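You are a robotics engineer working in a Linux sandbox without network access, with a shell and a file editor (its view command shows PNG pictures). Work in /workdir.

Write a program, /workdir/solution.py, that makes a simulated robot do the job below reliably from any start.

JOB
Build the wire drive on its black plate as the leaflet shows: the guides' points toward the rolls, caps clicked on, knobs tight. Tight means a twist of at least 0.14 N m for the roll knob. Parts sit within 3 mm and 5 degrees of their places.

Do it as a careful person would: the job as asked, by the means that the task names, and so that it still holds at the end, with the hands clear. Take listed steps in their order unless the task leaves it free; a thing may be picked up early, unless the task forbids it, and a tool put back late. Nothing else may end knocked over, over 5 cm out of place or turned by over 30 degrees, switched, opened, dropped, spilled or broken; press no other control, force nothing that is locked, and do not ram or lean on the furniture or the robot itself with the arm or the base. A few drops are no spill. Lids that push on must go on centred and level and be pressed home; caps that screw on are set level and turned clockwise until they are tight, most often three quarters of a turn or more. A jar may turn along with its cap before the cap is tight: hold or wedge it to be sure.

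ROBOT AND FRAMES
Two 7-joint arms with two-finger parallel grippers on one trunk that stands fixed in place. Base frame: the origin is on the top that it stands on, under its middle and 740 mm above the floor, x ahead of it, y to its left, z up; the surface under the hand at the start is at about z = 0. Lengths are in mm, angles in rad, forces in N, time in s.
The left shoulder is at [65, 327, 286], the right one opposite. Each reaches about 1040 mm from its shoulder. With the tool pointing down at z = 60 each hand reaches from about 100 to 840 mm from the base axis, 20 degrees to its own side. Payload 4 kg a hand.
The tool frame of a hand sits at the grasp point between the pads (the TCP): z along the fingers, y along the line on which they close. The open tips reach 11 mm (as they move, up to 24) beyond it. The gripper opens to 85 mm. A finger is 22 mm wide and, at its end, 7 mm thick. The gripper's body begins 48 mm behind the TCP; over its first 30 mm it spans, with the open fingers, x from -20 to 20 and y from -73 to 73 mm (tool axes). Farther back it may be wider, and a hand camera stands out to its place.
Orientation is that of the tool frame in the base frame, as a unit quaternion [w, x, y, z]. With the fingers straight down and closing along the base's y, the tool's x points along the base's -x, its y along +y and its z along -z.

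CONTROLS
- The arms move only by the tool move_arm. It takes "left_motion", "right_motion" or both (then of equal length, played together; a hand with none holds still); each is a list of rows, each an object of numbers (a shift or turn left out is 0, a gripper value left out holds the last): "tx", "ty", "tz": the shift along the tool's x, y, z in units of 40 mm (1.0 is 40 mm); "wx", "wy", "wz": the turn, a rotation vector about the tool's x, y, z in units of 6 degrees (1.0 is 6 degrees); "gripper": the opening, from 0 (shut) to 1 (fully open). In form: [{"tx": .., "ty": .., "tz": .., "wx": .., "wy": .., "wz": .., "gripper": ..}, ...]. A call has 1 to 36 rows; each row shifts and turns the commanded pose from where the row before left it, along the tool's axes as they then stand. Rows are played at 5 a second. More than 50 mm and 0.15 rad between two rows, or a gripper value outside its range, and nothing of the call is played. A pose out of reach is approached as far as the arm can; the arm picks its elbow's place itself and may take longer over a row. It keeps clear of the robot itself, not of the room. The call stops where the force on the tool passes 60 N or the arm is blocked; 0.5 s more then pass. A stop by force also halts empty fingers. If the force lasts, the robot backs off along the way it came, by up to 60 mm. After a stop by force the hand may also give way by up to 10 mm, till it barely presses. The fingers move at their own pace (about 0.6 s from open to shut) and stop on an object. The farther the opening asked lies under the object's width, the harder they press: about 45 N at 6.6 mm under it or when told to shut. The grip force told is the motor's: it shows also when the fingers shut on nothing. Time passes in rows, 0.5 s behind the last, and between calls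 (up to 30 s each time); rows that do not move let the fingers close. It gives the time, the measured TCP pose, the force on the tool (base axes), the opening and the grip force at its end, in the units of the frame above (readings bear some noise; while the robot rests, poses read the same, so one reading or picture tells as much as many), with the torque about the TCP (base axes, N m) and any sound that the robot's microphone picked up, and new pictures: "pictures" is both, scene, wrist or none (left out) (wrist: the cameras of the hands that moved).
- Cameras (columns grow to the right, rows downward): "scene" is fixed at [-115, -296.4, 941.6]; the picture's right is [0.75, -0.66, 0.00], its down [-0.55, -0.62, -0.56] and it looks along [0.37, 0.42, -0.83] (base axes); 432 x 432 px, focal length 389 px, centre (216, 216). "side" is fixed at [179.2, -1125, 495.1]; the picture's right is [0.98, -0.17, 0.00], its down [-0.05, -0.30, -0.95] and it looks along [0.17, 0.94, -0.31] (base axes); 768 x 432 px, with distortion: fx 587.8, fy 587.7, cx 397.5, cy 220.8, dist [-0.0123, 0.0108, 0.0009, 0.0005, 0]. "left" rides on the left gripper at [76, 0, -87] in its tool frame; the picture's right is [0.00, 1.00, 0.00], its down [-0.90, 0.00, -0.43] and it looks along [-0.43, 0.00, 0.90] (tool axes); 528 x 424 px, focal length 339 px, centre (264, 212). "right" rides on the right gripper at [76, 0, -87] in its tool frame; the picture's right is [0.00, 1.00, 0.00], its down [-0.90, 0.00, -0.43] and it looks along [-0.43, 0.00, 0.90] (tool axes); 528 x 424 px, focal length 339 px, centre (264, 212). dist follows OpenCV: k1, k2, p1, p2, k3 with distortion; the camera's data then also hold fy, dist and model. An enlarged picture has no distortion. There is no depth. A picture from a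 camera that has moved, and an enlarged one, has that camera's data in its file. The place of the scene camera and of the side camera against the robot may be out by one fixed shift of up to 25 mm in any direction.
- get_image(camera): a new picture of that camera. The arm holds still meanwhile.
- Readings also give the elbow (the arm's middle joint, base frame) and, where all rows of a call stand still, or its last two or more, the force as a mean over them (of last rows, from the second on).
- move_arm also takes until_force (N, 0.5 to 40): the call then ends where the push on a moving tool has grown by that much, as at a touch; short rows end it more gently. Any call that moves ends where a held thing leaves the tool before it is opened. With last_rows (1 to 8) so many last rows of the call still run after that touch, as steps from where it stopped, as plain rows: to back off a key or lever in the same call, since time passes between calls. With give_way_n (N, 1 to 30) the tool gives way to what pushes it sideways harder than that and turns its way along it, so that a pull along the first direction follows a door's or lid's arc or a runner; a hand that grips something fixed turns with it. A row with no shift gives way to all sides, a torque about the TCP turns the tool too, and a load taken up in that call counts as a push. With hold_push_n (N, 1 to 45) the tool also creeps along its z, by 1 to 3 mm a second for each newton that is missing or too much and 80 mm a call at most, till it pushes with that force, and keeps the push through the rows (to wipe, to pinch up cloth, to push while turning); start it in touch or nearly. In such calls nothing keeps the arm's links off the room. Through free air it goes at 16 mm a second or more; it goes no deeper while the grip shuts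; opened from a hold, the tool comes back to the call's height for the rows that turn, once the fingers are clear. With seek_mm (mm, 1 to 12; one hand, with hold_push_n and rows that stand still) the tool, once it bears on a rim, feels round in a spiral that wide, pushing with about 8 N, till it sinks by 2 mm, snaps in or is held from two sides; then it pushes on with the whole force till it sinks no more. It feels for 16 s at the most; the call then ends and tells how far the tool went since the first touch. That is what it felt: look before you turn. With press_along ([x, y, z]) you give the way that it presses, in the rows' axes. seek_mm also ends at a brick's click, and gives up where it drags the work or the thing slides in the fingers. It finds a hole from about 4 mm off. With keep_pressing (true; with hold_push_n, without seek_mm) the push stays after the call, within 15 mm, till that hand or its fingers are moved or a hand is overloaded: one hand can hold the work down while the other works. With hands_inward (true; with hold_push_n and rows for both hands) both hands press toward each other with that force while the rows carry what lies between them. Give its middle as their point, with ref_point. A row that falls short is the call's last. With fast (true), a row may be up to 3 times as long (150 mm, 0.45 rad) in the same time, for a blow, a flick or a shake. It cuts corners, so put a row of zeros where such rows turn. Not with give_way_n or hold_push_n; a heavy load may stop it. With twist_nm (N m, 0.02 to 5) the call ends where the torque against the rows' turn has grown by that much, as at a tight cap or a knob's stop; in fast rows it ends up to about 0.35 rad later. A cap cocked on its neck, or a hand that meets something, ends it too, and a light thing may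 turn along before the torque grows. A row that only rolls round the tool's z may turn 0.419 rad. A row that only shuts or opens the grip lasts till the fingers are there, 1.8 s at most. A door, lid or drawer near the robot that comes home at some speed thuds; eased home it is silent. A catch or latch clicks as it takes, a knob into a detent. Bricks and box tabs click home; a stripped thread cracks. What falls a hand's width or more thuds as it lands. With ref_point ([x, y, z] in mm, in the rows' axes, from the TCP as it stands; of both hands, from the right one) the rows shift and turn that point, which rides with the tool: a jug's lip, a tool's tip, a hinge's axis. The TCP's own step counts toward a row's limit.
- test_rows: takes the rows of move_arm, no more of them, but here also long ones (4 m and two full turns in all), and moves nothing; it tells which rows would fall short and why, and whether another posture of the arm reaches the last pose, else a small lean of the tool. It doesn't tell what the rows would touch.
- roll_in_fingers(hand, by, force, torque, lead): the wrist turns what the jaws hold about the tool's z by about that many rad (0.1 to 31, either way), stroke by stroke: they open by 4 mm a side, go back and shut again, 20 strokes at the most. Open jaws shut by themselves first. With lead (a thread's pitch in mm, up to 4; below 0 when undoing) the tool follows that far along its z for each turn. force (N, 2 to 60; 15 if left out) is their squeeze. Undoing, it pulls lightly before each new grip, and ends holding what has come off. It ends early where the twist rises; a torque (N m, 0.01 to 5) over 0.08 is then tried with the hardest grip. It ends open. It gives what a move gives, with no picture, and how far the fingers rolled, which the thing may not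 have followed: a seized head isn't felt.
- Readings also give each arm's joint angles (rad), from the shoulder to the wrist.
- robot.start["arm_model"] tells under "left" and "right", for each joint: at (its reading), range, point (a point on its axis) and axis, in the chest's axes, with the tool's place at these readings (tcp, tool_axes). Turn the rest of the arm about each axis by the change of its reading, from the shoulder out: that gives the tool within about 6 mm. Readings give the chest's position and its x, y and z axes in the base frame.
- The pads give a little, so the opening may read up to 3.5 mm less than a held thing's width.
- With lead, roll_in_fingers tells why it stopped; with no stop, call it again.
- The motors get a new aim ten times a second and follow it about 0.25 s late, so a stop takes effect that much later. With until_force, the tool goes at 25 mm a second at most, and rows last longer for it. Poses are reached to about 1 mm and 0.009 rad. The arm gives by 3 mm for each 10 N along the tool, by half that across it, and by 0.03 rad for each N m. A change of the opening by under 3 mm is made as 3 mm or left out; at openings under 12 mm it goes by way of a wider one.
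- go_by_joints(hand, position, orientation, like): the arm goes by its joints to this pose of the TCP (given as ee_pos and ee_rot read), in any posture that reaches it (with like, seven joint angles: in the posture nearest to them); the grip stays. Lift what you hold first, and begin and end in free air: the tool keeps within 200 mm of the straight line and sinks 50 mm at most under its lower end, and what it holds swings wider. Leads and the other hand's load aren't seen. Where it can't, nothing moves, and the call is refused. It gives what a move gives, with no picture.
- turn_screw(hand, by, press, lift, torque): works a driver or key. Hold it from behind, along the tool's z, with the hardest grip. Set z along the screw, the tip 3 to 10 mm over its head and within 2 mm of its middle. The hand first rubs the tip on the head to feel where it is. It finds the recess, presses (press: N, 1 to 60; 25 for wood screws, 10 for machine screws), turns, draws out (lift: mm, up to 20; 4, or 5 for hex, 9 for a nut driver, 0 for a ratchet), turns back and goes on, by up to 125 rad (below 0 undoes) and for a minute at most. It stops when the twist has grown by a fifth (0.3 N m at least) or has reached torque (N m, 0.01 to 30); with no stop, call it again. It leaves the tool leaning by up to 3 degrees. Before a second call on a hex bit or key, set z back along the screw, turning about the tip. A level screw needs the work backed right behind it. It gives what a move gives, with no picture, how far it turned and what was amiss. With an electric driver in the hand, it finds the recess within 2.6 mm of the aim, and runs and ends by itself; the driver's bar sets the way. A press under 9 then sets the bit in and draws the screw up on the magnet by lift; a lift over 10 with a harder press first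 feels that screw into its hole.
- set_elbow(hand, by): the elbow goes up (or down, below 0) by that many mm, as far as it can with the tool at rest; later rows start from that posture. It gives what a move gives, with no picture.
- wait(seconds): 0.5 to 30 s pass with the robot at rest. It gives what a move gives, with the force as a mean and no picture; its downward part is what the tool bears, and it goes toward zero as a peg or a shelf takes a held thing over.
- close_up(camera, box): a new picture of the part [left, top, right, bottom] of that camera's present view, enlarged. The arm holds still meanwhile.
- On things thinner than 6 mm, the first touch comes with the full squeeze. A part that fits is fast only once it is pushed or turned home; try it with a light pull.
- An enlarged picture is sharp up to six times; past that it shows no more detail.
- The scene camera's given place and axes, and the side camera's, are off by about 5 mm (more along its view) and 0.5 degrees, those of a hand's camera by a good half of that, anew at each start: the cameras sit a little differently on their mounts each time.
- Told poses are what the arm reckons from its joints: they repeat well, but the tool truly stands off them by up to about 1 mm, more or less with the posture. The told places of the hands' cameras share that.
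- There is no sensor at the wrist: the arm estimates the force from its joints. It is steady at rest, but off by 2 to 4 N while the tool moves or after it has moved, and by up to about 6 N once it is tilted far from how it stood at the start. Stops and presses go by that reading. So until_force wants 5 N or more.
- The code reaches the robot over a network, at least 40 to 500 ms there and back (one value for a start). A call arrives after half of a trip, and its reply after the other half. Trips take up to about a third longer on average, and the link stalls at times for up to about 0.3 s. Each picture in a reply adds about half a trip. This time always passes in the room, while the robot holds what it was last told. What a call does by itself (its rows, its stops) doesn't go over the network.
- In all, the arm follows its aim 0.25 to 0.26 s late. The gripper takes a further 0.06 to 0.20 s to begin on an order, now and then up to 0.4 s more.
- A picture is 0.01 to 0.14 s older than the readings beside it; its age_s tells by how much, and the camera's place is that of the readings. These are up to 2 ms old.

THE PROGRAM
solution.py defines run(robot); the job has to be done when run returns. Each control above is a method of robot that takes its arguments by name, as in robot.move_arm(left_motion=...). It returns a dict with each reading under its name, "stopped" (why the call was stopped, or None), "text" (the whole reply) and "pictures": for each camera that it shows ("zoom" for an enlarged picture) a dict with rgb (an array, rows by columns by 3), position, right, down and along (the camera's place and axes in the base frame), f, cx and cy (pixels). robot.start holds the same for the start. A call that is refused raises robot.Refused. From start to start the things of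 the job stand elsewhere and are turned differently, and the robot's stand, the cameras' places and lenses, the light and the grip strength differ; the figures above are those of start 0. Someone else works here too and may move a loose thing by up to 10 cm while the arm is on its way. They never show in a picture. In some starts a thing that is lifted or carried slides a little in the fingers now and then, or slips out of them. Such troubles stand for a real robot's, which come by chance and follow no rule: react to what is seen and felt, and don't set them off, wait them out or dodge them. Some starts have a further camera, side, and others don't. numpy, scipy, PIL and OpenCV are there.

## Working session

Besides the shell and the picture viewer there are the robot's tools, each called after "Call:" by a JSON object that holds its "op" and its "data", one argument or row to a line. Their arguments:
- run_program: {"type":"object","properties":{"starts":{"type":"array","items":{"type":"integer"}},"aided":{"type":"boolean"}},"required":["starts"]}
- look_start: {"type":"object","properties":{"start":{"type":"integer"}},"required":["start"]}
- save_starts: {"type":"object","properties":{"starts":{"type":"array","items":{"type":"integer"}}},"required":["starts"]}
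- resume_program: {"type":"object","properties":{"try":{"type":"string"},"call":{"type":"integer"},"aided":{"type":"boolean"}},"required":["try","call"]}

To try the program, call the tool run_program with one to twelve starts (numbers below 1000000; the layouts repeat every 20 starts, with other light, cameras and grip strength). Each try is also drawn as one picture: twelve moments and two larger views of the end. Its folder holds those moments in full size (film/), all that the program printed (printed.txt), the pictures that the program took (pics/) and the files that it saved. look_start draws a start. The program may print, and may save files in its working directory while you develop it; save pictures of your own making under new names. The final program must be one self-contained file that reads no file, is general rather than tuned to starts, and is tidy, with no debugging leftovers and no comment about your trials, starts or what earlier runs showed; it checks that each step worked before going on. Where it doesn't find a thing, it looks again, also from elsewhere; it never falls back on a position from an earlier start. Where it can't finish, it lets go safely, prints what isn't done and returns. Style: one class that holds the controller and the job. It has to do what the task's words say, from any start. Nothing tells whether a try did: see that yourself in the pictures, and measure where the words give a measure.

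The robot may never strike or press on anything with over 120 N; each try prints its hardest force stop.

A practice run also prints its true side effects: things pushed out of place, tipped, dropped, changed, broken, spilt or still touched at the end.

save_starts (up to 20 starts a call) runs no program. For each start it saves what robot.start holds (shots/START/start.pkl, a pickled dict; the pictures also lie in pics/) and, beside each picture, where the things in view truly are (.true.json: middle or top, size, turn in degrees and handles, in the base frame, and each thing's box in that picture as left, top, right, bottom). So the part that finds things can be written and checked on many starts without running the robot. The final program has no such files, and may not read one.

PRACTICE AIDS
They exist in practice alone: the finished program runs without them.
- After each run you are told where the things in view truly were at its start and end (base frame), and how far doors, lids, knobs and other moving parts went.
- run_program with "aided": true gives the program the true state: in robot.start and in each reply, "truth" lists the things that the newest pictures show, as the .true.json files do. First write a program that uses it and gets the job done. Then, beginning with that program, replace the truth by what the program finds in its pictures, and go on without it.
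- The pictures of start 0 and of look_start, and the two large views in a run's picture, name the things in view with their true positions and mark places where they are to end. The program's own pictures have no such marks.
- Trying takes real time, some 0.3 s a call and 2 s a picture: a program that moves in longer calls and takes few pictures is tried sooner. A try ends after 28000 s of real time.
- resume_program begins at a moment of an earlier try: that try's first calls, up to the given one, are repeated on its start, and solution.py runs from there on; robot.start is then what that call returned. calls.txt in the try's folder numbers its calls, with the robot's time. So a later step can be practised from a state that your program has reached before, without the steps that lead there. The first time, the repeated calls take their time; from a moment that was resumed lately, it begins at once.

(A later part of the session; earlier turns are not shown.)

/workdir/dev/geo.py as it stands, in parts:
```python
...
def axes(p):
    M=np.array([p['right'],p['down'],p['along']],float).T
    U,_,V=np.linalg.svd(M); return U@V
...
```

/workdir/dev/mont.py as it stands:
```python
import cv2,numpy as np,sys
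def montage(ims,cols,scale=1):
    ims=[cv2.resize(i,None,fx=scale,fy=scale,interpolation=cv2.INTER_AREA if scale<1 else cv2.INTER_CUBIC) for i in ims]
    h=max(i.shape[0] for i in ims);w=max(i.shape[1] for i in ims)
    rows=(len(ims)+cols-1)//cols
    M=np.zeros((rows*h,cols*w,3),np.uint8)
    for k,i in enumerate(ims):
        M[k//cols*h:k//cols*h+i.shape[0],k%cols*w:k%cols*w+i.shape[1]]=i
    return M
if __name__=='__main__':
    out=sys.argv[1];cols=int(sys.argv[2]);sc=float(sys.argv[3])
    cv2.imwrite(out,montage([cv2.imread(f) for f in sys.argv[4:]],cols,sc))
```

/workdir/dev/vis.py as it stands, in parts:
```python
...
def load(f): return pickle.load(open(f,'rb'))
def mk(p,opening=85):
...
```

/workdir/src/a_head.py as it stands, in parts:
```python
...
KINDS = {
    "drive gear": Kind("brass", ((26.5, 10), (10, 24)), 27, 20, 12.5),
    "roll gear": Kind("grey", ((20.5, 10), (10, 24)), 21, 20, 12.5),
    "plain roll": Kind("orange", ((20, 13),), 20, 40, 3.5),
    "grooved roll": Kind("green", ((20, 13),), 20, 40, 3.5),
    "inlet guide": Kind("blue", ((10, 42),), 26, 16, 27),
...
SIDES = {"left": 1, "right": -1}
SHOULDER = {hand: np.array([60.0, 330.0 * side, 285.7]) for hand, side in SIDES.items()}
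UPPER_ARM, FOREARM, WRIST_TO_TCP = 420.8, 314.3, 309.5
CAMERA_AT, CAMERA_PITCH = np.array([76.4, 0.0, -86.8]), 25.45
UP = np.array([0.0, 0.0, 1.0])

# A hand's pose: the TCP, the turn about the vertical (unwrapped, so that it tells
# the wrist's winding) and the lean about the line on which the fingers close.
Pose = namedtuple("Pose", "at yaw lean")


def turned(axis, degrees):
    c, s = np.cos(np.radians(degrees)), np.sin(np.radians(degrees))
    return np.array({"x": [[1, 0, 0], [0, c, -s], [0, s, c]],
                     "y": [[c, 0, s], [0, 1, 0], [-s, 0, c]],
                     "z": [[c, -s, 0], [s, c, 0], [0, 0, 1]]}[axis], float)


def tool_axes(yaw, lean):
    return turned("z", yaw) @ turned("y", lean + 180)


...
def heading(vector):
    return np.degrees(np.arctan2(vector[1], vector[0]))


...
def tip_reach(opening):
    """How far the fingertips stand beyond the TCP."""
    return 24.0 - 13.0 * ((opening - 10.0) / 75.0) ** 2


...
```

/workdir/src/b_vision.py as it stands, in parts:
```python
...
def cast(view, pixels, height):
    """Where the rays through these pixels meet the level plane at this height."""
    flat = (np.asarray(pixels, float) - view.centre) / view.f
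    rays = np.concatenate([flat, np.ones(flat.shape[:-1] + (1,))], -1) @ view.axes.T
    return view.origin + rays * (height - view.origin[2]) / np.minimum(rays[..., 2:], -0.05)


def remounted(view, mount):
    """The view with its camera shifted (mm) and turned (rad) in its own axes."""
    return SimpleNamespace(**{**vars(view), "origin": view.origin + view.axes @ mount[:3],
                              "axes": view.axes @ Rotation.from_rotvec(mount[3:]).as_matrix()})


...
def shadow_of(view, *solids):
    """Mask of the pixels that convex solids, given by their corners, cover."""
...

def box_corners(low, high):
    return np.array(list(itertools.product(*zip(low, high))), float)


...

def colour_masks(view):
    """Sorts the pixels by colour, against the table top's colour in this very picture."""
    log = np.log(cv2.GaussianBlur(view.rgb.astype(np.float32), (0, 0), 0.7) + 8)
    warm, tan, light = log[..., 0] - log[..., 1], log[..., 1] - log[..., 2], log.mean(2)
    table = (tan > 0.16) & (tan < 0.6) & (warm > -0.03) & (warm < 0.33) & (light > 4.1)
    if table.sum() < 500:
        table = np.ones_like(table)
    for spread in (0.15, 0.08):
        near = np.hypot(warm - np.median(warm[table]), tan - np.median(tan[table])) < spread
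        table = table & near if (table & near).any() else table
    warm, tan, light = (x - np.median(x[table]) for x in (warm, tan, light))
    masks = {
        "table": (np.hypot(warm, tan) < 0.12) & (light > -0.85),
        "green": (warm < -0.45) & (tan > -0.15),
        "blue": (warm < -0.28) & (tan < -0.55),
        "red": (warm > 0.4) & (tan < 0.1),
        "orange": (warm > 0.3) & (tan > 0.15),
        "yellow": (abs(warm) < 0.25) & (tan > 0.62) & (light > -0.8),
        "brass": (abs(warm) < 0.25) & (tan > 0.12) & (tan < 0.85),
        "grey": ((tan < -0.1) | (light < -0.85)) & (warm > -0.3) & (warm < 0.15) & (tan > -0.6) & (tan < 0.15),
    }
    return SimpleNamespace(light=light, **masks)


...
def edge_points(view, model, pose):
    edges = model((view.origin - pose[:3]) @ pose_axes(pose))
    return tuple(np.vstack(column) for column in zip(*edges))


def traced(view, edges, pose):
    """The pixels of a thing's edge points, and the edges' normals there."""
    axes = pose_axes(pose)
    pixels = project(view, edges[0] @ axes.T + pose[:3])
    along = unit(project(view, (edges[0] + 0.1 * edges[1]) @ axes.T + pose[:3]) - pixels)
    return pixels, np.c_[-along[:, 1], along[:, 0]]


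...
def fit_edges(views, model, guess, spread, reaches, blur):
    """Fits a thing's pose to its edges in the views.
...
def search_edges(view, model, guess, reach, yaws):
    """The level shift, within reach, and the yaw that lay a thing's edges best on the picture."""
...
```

View /workdir/dev/m1.png

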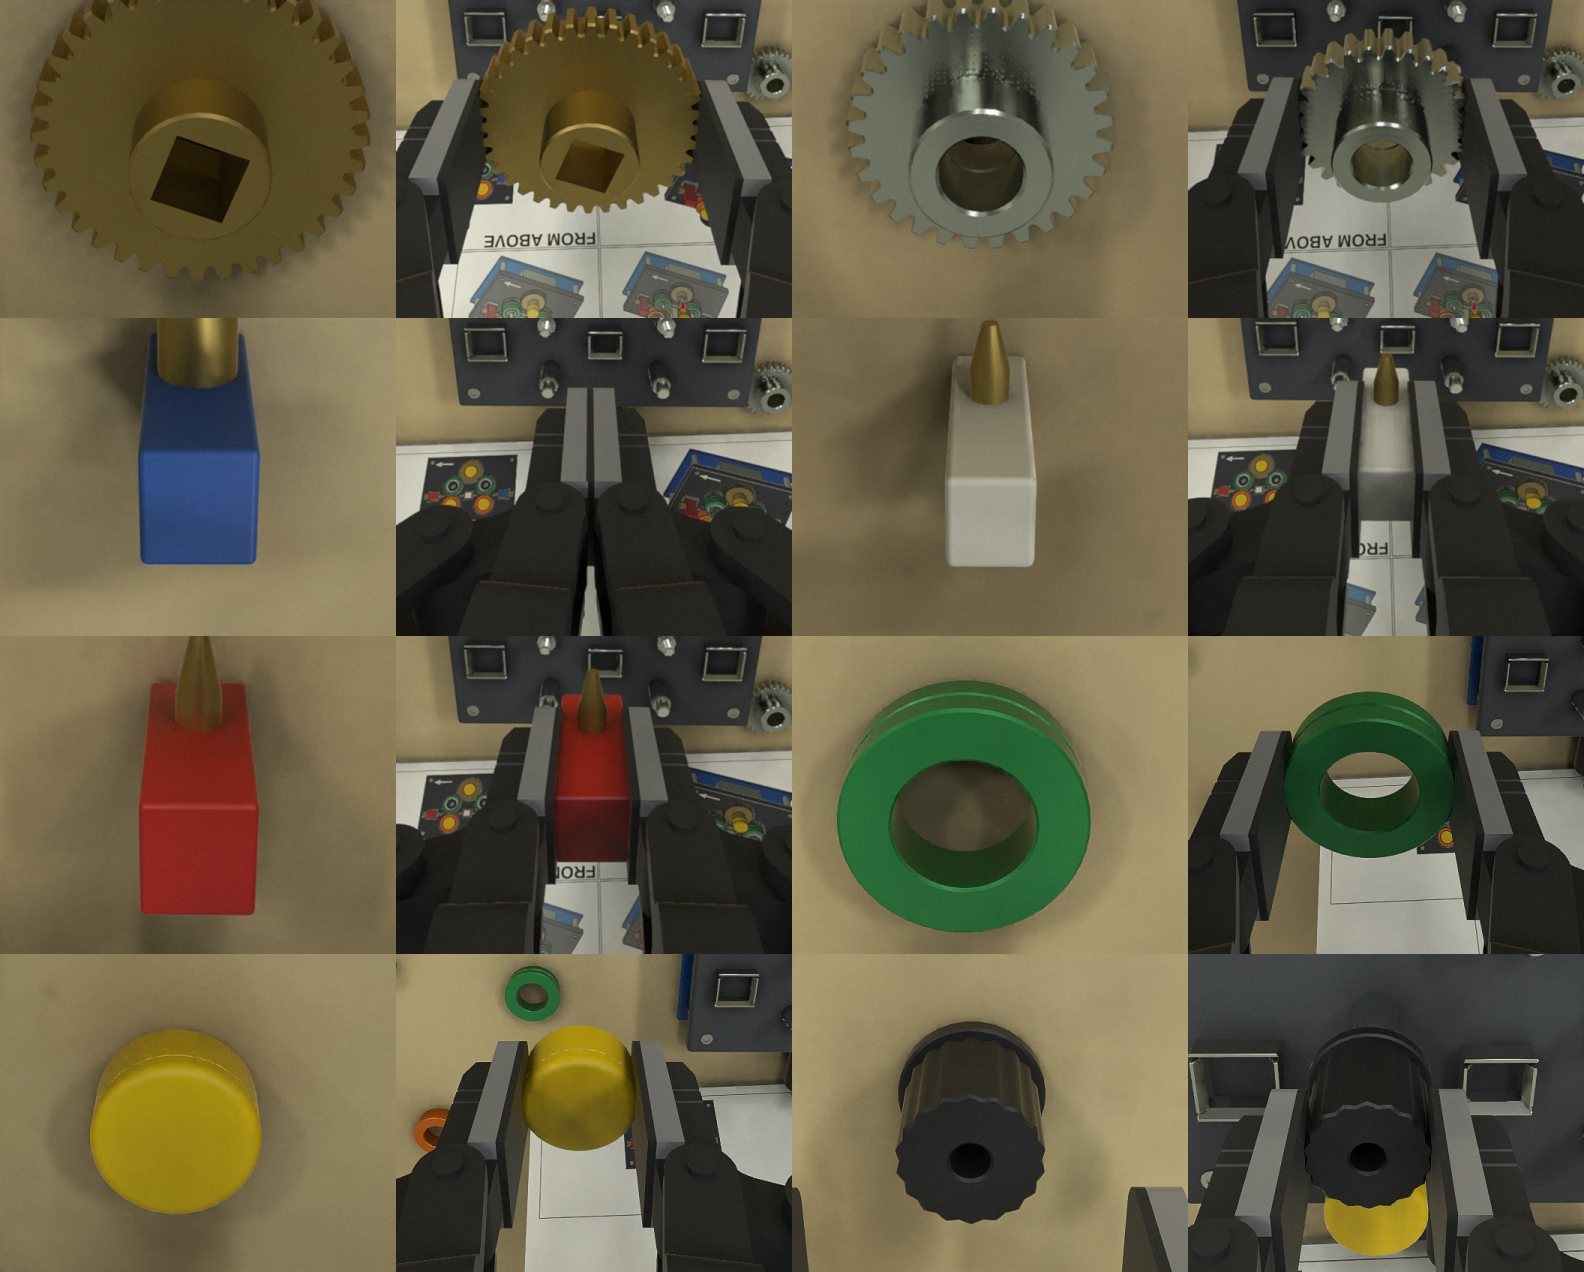

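```bash
cd /workdir; cat >> dev/vis.py <<'EOF'
def overlay(v,model,pose,mount=None):
    o=np.ascontiguousarray(v.rgb[...,::-1]).copy()
    if mount is not None: v=remounted(v,mount)
    px,_=traced(v,edge_points(v,model,pose),pose)
    for p in px:
        if abs(p).max()<5000: cv2.circle(o,tuple(np.round((p-.5)*8).astype(int)),12,(255,0,255),-1,cv2.LINE_AA,3)
    return o
EOF
cat > /tmp/t2.py <<'EOF'
exec(open('dev/vis.py').read())
from functools import partial
N=['drive gear','roll gear','inlet guide','middle guide','outlet guide','grooved roll','plain roll','knob','cap']
W=[52,40.6,16,12,16,40,40,25,27]
ims=[]
for i,n in enumerate(N):
    f=f'runs/004_start0/p{i}_a.pkl' if n!='knob' else 'runs/007_start0/a_roll knob.pkl'
    v=mk(load(f)); 
    g=cast(v,[264,212],KINDS[n].body[-1][1]/2); model=partial(part_edges,n)
    yaws={'drive gear':range(0,90,6)}.get(n,range(0,180,6) if 'guide' in n else [0])
    t=time.time()
    p=search_edges(v,model,np.array([*g[:2],0,0,0,0.]),9,yaws); t1=time.time()-t
    s,sh=fit_edges([v],model,p,[2,2,0,5 if len(yaws)>1 else 0,0,0],(1.5,.9,.6),.15)
    s2,sh2=fit_edges([v],model,p,[2,2,3,5 if len(yaws)>1 else 0,5,5],(1.5,.9,.6,.6),.15)
    print(n,p[:4],s[:4],round(sh,2),s2[:6],round(sh2,2),round(t1,2),round(time.time()-t,2))
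    ims.append(overlay(v,model,s))
cv2.imwrite('dev/m1.png',montage(ims,3,1))
EOF
python3 /tmp/t2.py
```

```text
drive gear [199.5   44.14   0.    72.  ] [199.43  44.47   0.    69.93] 0.48 [199.36  44.43   0.34  69.62  -0.23  -0.26] 0.46 0.23 0.26
roll gear [378.43 408.01   0.     0.  ] [378.37 407.74   0.     0.  ] 0.69 [378.5  407.75  -0.14   0.     0.04  -0.15] 0.69 0.05 0.07
inlet guide [275.71 312.61   0.    90.  ] [275.71 312.28   0.    89.18] 1.0 [275.75 312.33  -0.15  89.1   -0.09  -0.05] 1.0 0.35 0.37
middle guide [553.15 381.05   0.    72.  ] [553.3  381.35   0.    71.66] 1.0 [553.18 380.39   1.96  71.14   0.31  -0.18] 0.97 0.33 0.36
outlet guide [227.86 141.19   0.     6.  ] [227.73 141.58   0.     7.47] 1.0 [227.64 141.48  -0.34   7.36  -0.19   0.4 ] 1.0 0.31 0.33
grooved roll [ 423.98 -122.72    0.      0.  ] [ 423.54 -122.06    0.      0.  ] 0.57 [ 421.87 -122.75    4.65    0.     -0.26   -1.67] 0.82 0.05 0.07
plain roll [ 555.08 -208.05    0.      0.  ] [ 554.71 -208.69    0.      0.  ] 0.58 [ 552.49 -207.66    4.61    0.      0.56    0.66] 0.88 0.05 0.07
knob [ 411.77 -317.61    0.      0.  ] [ 411.88 -317.44    0.      0.  ] 0.78 [ 410.56 -317.45    2.07    0.     -0.16    0.37] 0.88 0.04 0.06
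cap [355.28 -89.45   0.     0.  ] [355.13 -89.42   0.     0.  ] 0.64 [353.85 -89.44   2.78   0.    -0.22   0.73] 1.0 0.04 0.06
```

View /workdir/dev/m1.png

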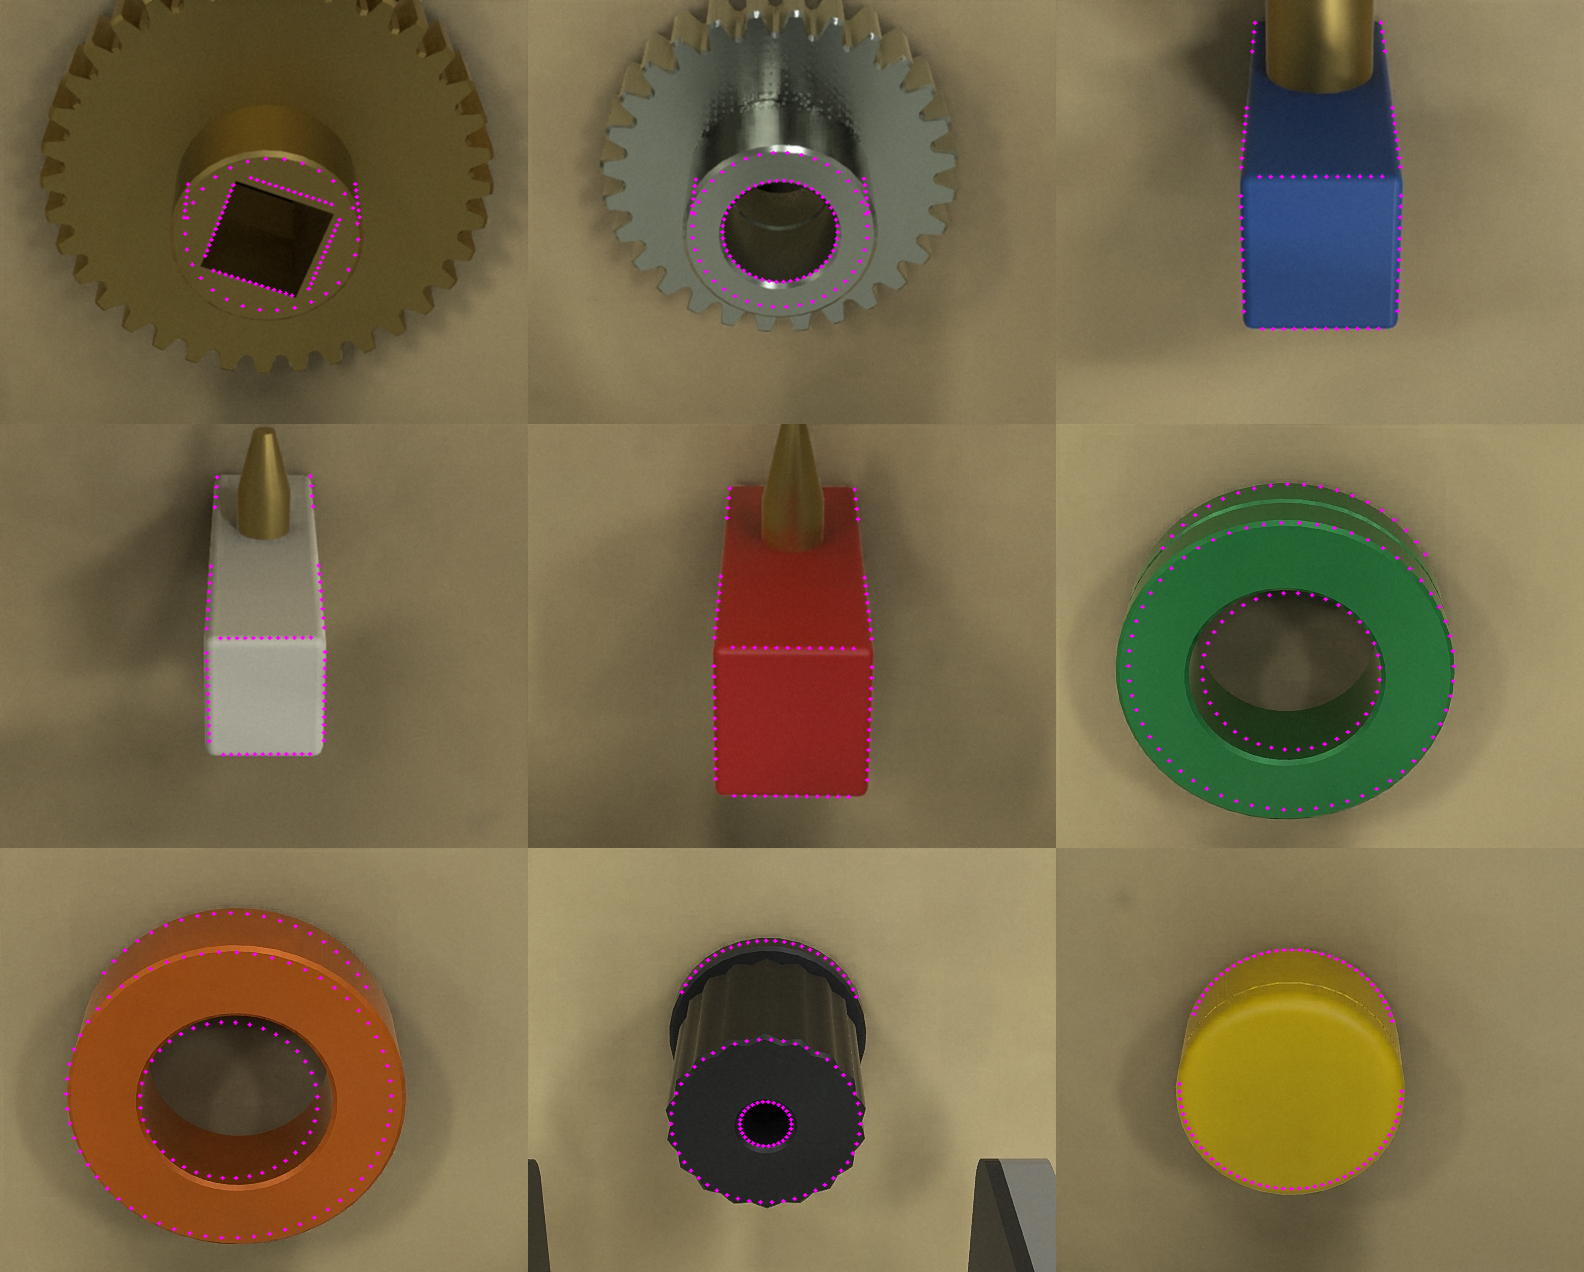

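```bash
cd /workdir; df -h . /tmp | cat; du -sh runs/*; ls runs/004_start0/pics | head; cat runs/004_start0/pics/$(ls runs/004_start0/pics | grep json | head -1); head -20 runs/007_start0/calls.txt | cut -c1-200; R=runs/004_start0; python3 dev/mont.py dev/m1.png 3 1 $R/p0_w.png $R/p3_w.png $R/p8_w.png $R/p3_s.png $R/p4_s.png $R/p1_s.png
```

```text
Filesystem      Size  Used Avail Use% Mounted on
/dev/vda        252G  1.7G   80G   3% /
/dev/vda        252G  1.7G   80G   3% /
8.6M	runs/002_start0
49M	runs/003_start0
74M	runs/004_start0
39M	runs/005_start0
22M	runs/006_start0
21M	runs/007_start0
4.5M	runs/008_start19
12M	runs/009_start19
000_left.json
000_left.png
000_right.json
000_right.png
000_scene.json
000_scene.png
000_side.json
000_side.png
004_left.json
004_left.png
{"position": [342.1, 345.8, 398.6], "right": [0.0003, 1.0, -0.0002], "down": [0.9019, -0.0002, 0.432], "along": [0.432, -0.0003, -0.9019], "f": 338.6, "cx": 264.0, "cy": 212.0, "age_s": 0.013}1 1.5 s move_arm
2 3.0 s move_arm
3 4.4 s move_arm
4 5.4 s go_by_joints
5 5.7 s get_image
6 6.0 s close_up
7 7.0 s move_arm
8 8.4 s move_arm
9 9.7 s move_arm
10 11.3 s move_arm
11 12.5 s move_arm
12 13.5 s go_by_joints
13 13.7 s get_image
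14 14.1 s close_up
15 16.4 s move_arm
16 17.4 s move_arm
17 18.3 s move_arm
18 19.2 s move_arm
19 20.1 s move_arm
20 21.1 s move_arm
```

View /workdir/dev/m1.png

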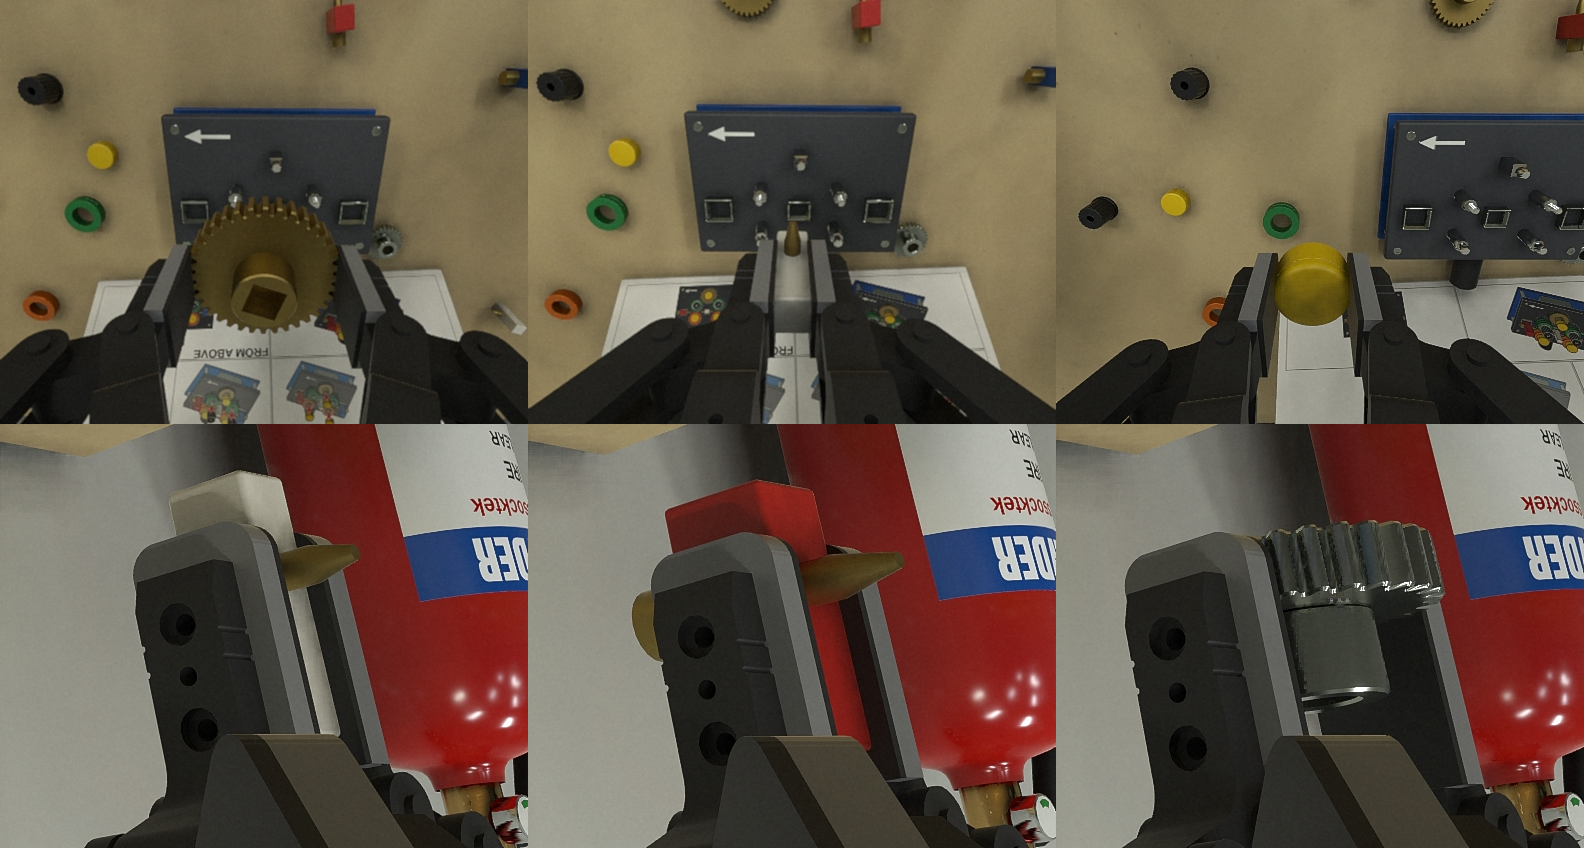

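```bash
cd /workdir; python3 - <<'EOF'
s=open('src/a_head.py').read()
s=s.replace('''UPPER_ARM, FOREARM, WRIST_TO_TCP = 420.8, 314.3, 309.5
CAMERA_AT, CAMERA_PITCH = np.array([76.4, 0.0, -86.8]), 25.45
UP = np.array([0.0, 0.0, 1.0])
''','''WRIST_TO_TCP = 309.5
# The robot's own feet on the table, as upright cylinders (x, y, radius, top).
ROBOT_FEET = ((60, 330, 50, 330), (60, -330, 50, 330), (0, 0, 50, 330), (52, 0, 32, 105))
HOVER = 70.0  # a hand looks at a part from this far above its grip
UP = np.array([0.0, 0.0, 1.0])
''')
s=s.replace('''Pose = namedtuple("Pose", "at yaw lean")
''','''Pose = namedtuple("Pose", "at yaw lean")

# A part in the fingers: its foot in the tool's frame, the hand's lean at which it
# stands upright, its yaw less the hand's, and the opening that it keeps.
Hold = namedtuple("Hold", "name foot lean twist width")
''')
s+='''

def finger_solids(opening):
    """The corners of boxes that cover both fingers, in the tool's frame."""
    y, z = opening / 2, tip_reach(opening)
    boxes = [box_corners((-11.5, y, z - 40), (11.5, y + 8.5, z + 0.5)),
             box_corners((-9, y + 4, z - 50), (9, y + 15, z - 5)),
             box_corners((-15, y + 2, z - 64), (15, y + 27, z - 37)),
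             np.vstack([box_corners((-20, y + 1, z - 58), (20, y + 28, z - 46)),
                        box_corners((-20, min(y, 4), -75), (20, 75, -56))])]
    return [box * [1, side, 1] for box in boxes for side in (1, -1)]


def box_corners(low, high):
    return np.array(list(itertools.product(*zip(low, high))), float)


def cylinder_corners(foot, radius, top):
    angles = np.linspace(0, 2 * np.pi, 16, endpoint=False)
    return foot + np.array([(radius * np.cos(a), radius * np.sin(a), z) for a in angles for z in (0, top)])


def placed(frame, points):
    """Points of an upright frame (x, y, z, yaw) in the base frame."""
    return np.asarray(points, float) @ turned("z", frame[3]).T + frame[:3]


def raised(pose, by):
    return pose._replace(at=pose.at + by * UP)


def wrist_of(hand, pose):
    """The middle of the wrist, from the shoulder."""
    return pose.at - WRIST_TO_TCP * tool_axes(pose.yaw, pose.lean)[:, 2] - SHOULDER[hand]


def ease(hand, pose):
    """How far a pose lies within the elbow's range (mm) and the wrist's (degrees)."""
    wrist = wrist_of(hand, pose)
    span, winding = np.linalg.norm(wrist), SIDES[hand] * (pose.yaw - heading(wrist))
    return min(span - 255, 720 - span, 2 * (winding - 25), 2 * (335 - winding))


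def yaws_for(hand, point, step, first=0.0):
    """The yaws, step apart, that a wrist over this point can be wound to."""
    middle = heading(point - SHOULDER[hand]) + 180 * SIDES[hand]
    return [yaw for yaw in first % step + np.arange(-540, 540, step) if abs(yaw - middle) < 175]


def in_steps(poses):
    """The poses after the first, with as many between them as the rows' limits ask for."""
    path = []
    for a, b in zip(poses, poses[1:]):
        size = max(np.linalg.norm(b.at - a.at) / 40, np.hypot(b.yaw - a.yaw, b.lean - a.lean) / 7.5)
        count = int(np.ceil(size - 1e-3))
        path += [Pose(*(p + (q - p) * (k + 1) / count for p, q in zip(a, b))) for k in range(count)]
    return path or [poses[-1]]


def route(hand, start, goal, height):
    """A way up to this height, round the shoulder and down to the goal."""
    ends = []
    for pose in (start, goal):
        wrist = wrist_of(hand, raised(pose, max(0.0, height - pose.at[2])))
        radius = min(np.hypot(*wrist[:2]), np.sqrt(max(728 ** 2 - wrist[2] ** 2, 0)))
        ends.append(np.array([radius, heading(wrist), wrist[2], pose.yaw, pose.lean]))
    change = abs(ends[1] - ends[0])
    sweep = np.radians(change[1]) * max(ends[0][0], ends[1][0])
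    count = int(max(np.linalg.norm([change[0], sweep, change[2]]) / 38, np.hypot(*change[3:]) / 7.4)) + 2
    crossing = []
    for radius, azimuth, z, yaw, lean in np.linspace(*ends, count):
        wrist = SHOULDER[hand] + turned("z", azimuth) @ [radius, 0, z]
        crossing.append(Pose(wrist + WRIST_TO_TCP * tool_axes(yaw, lean)[:, 2], yaw, lean))
    return in_steps([start, *crossing, goal])


def grip_pose(name, foot, yaw, lean):
    """The hand's pose for gripping a part; leaning, it uses the lower corner of its pads."""
    kind, aside = KINDS[name], -np.clip(lean / 3, -5, 5)
    height = kind.tips + (11 - abs(aside)) * abs(np.sin(np.radians(lean)))
    return Pose(foot + height * UP - tool_axes(yaw, lean) @ [aside, 0, tip_reach(kind.width)], yaw, lean)


def carry_pose(hold, foot, yaw):
    """The hand's pose, at this yaw, that has the held part upright on this spot."""
    return Pose(foot - tool_axes(yaw, hold.lean) @ hold.foot, yaw, hold.lean)
'''
open('src/a_head.py','w').write(s)
s=open('src/b_vision.py').read()
a=s.index('def box_corners'); b=s.index('def colour_masks')
s=s[:a]+s[b:]
open('src/b_vision.py','w').write(s)
EOF
cat > dev/vis.py <<'EOF'
import sys,pickle,json,time,glob,os; sys.path.insert(0,'/workdir/dev')
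from functools import partial
exec(open('/workdir/src/a_head.py').read()+open('/workdir/src/b_vision.py').read())
from mont import montage
np.set_printoptions(suppress=True,precision=2,linewidth=170)
CAMERA_AT, CAMERA_PITCH = np.array([76.4, 0.0, -86.8]), 25.45
NAME={'plain feed roll':'plain roll','grooved feed roll':'grooved roll','inlet wire guide':'inlet guide','middle wire guide':'middle guide','outlet wire guide':'outlet guide','axle cap':'cap','roll knob':'knob','drive gear':'drive gear','roll gear':'roll gear'}
def load(f): return pickle.load(open(f,'rb'))
def mk(p,opening=85,mount=np.zeros(6)):
    U,_,V=np.linalg.svd(np.array([p['right'],p['down'],p['along']],float).T)
    v=SimpleNamespace(rgb=p['rgb'],origin=np.array(p['position'],float),axes=U@V,f=p['f'],centre=np.array([p['cx'],p['cy']]))
    cam=turned('y',-CAMERA_PITCH)@turned('z',90); R=v.axes@cam.T; at=v.origin-R@CAMERA_AT
    v=remounted(v,np.array(mount,float))
    v.fingers=shadow_of(v,*[b@R.T+at for b in finger_solids(opening)]); v.colours=colour_masks(v); v.hidden=v.fingers.copy()
    return v
def paint(v):
    o=np.zeros_like(v.rgb)
    for k,c in dict(table=(90,110,130),brass=(0,120,180),grey=(200,200,200),green=(0,255,0),blue=(255,0,0),red=(0,0,255),orange=(0,128,255),yellow=(0,255,255)).items(): o[getattr(v.colours,k)]=c
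    o[v.hidden]//=2
    return o
def truth(s): return [(NAME[t['name']],np.array([*t['centre'][:2],0.]),t['yaw']) for t in json.load(open(f'/workdir/shots/{s%20}/pics/000_scene.true.json'))['things']]
def overlay(v,model,pose,mount=None):
    o=np.ascontiguousarray(v.rgb[...,::-1]).copy()
    if mount is not None: v=remounted(v,mount)
    px,_=traced(v,edge_points(v,model,pose),pose)
    for p in px:
        if abs(p).max()<5000: cv2.circle(o,tuple(np.round((p-.5)*8).astype(int)),10,(255,0,255),-1,cv2.LINE_AA,3)
    return o
def outline(im,mask,c=(0,255,0)):
    im=np.ascontiguousarray(im).copy()
    cv2.drawContours(im,cv2.findContours(mask.astype(np.uint8),cv2.RETR_LIST,cv2.CHAIN_APPROX_NONE)[0],-1,c,1); return im
EOF
cat > /tmp/t3.py <<'EOF'
exec(open('dev/vis.py').read())
ims=[]
for f,w in (('runs/004_start0/p0_w.pkl',52),('runs/004_start0/p3_w.pkl',12),('runs/004_start0/p4_w.pkl',16),('runs/004_start0/p8_w.pkl',27),('runs/004_start0/p5_w.pkl',40),('runs/004_start0/p5_v.pkl',85)):
    v=mk(load(f),w); ims.append(outline((v.rgb[...,::-1]/255.)**.6*255,v.fingers).astype(np.uint8))
cv2.imwrite('dev/m1.png',montage(ims,3,1))
EOF
python3 /tmp/t3.py
```

```text
(no output)
```

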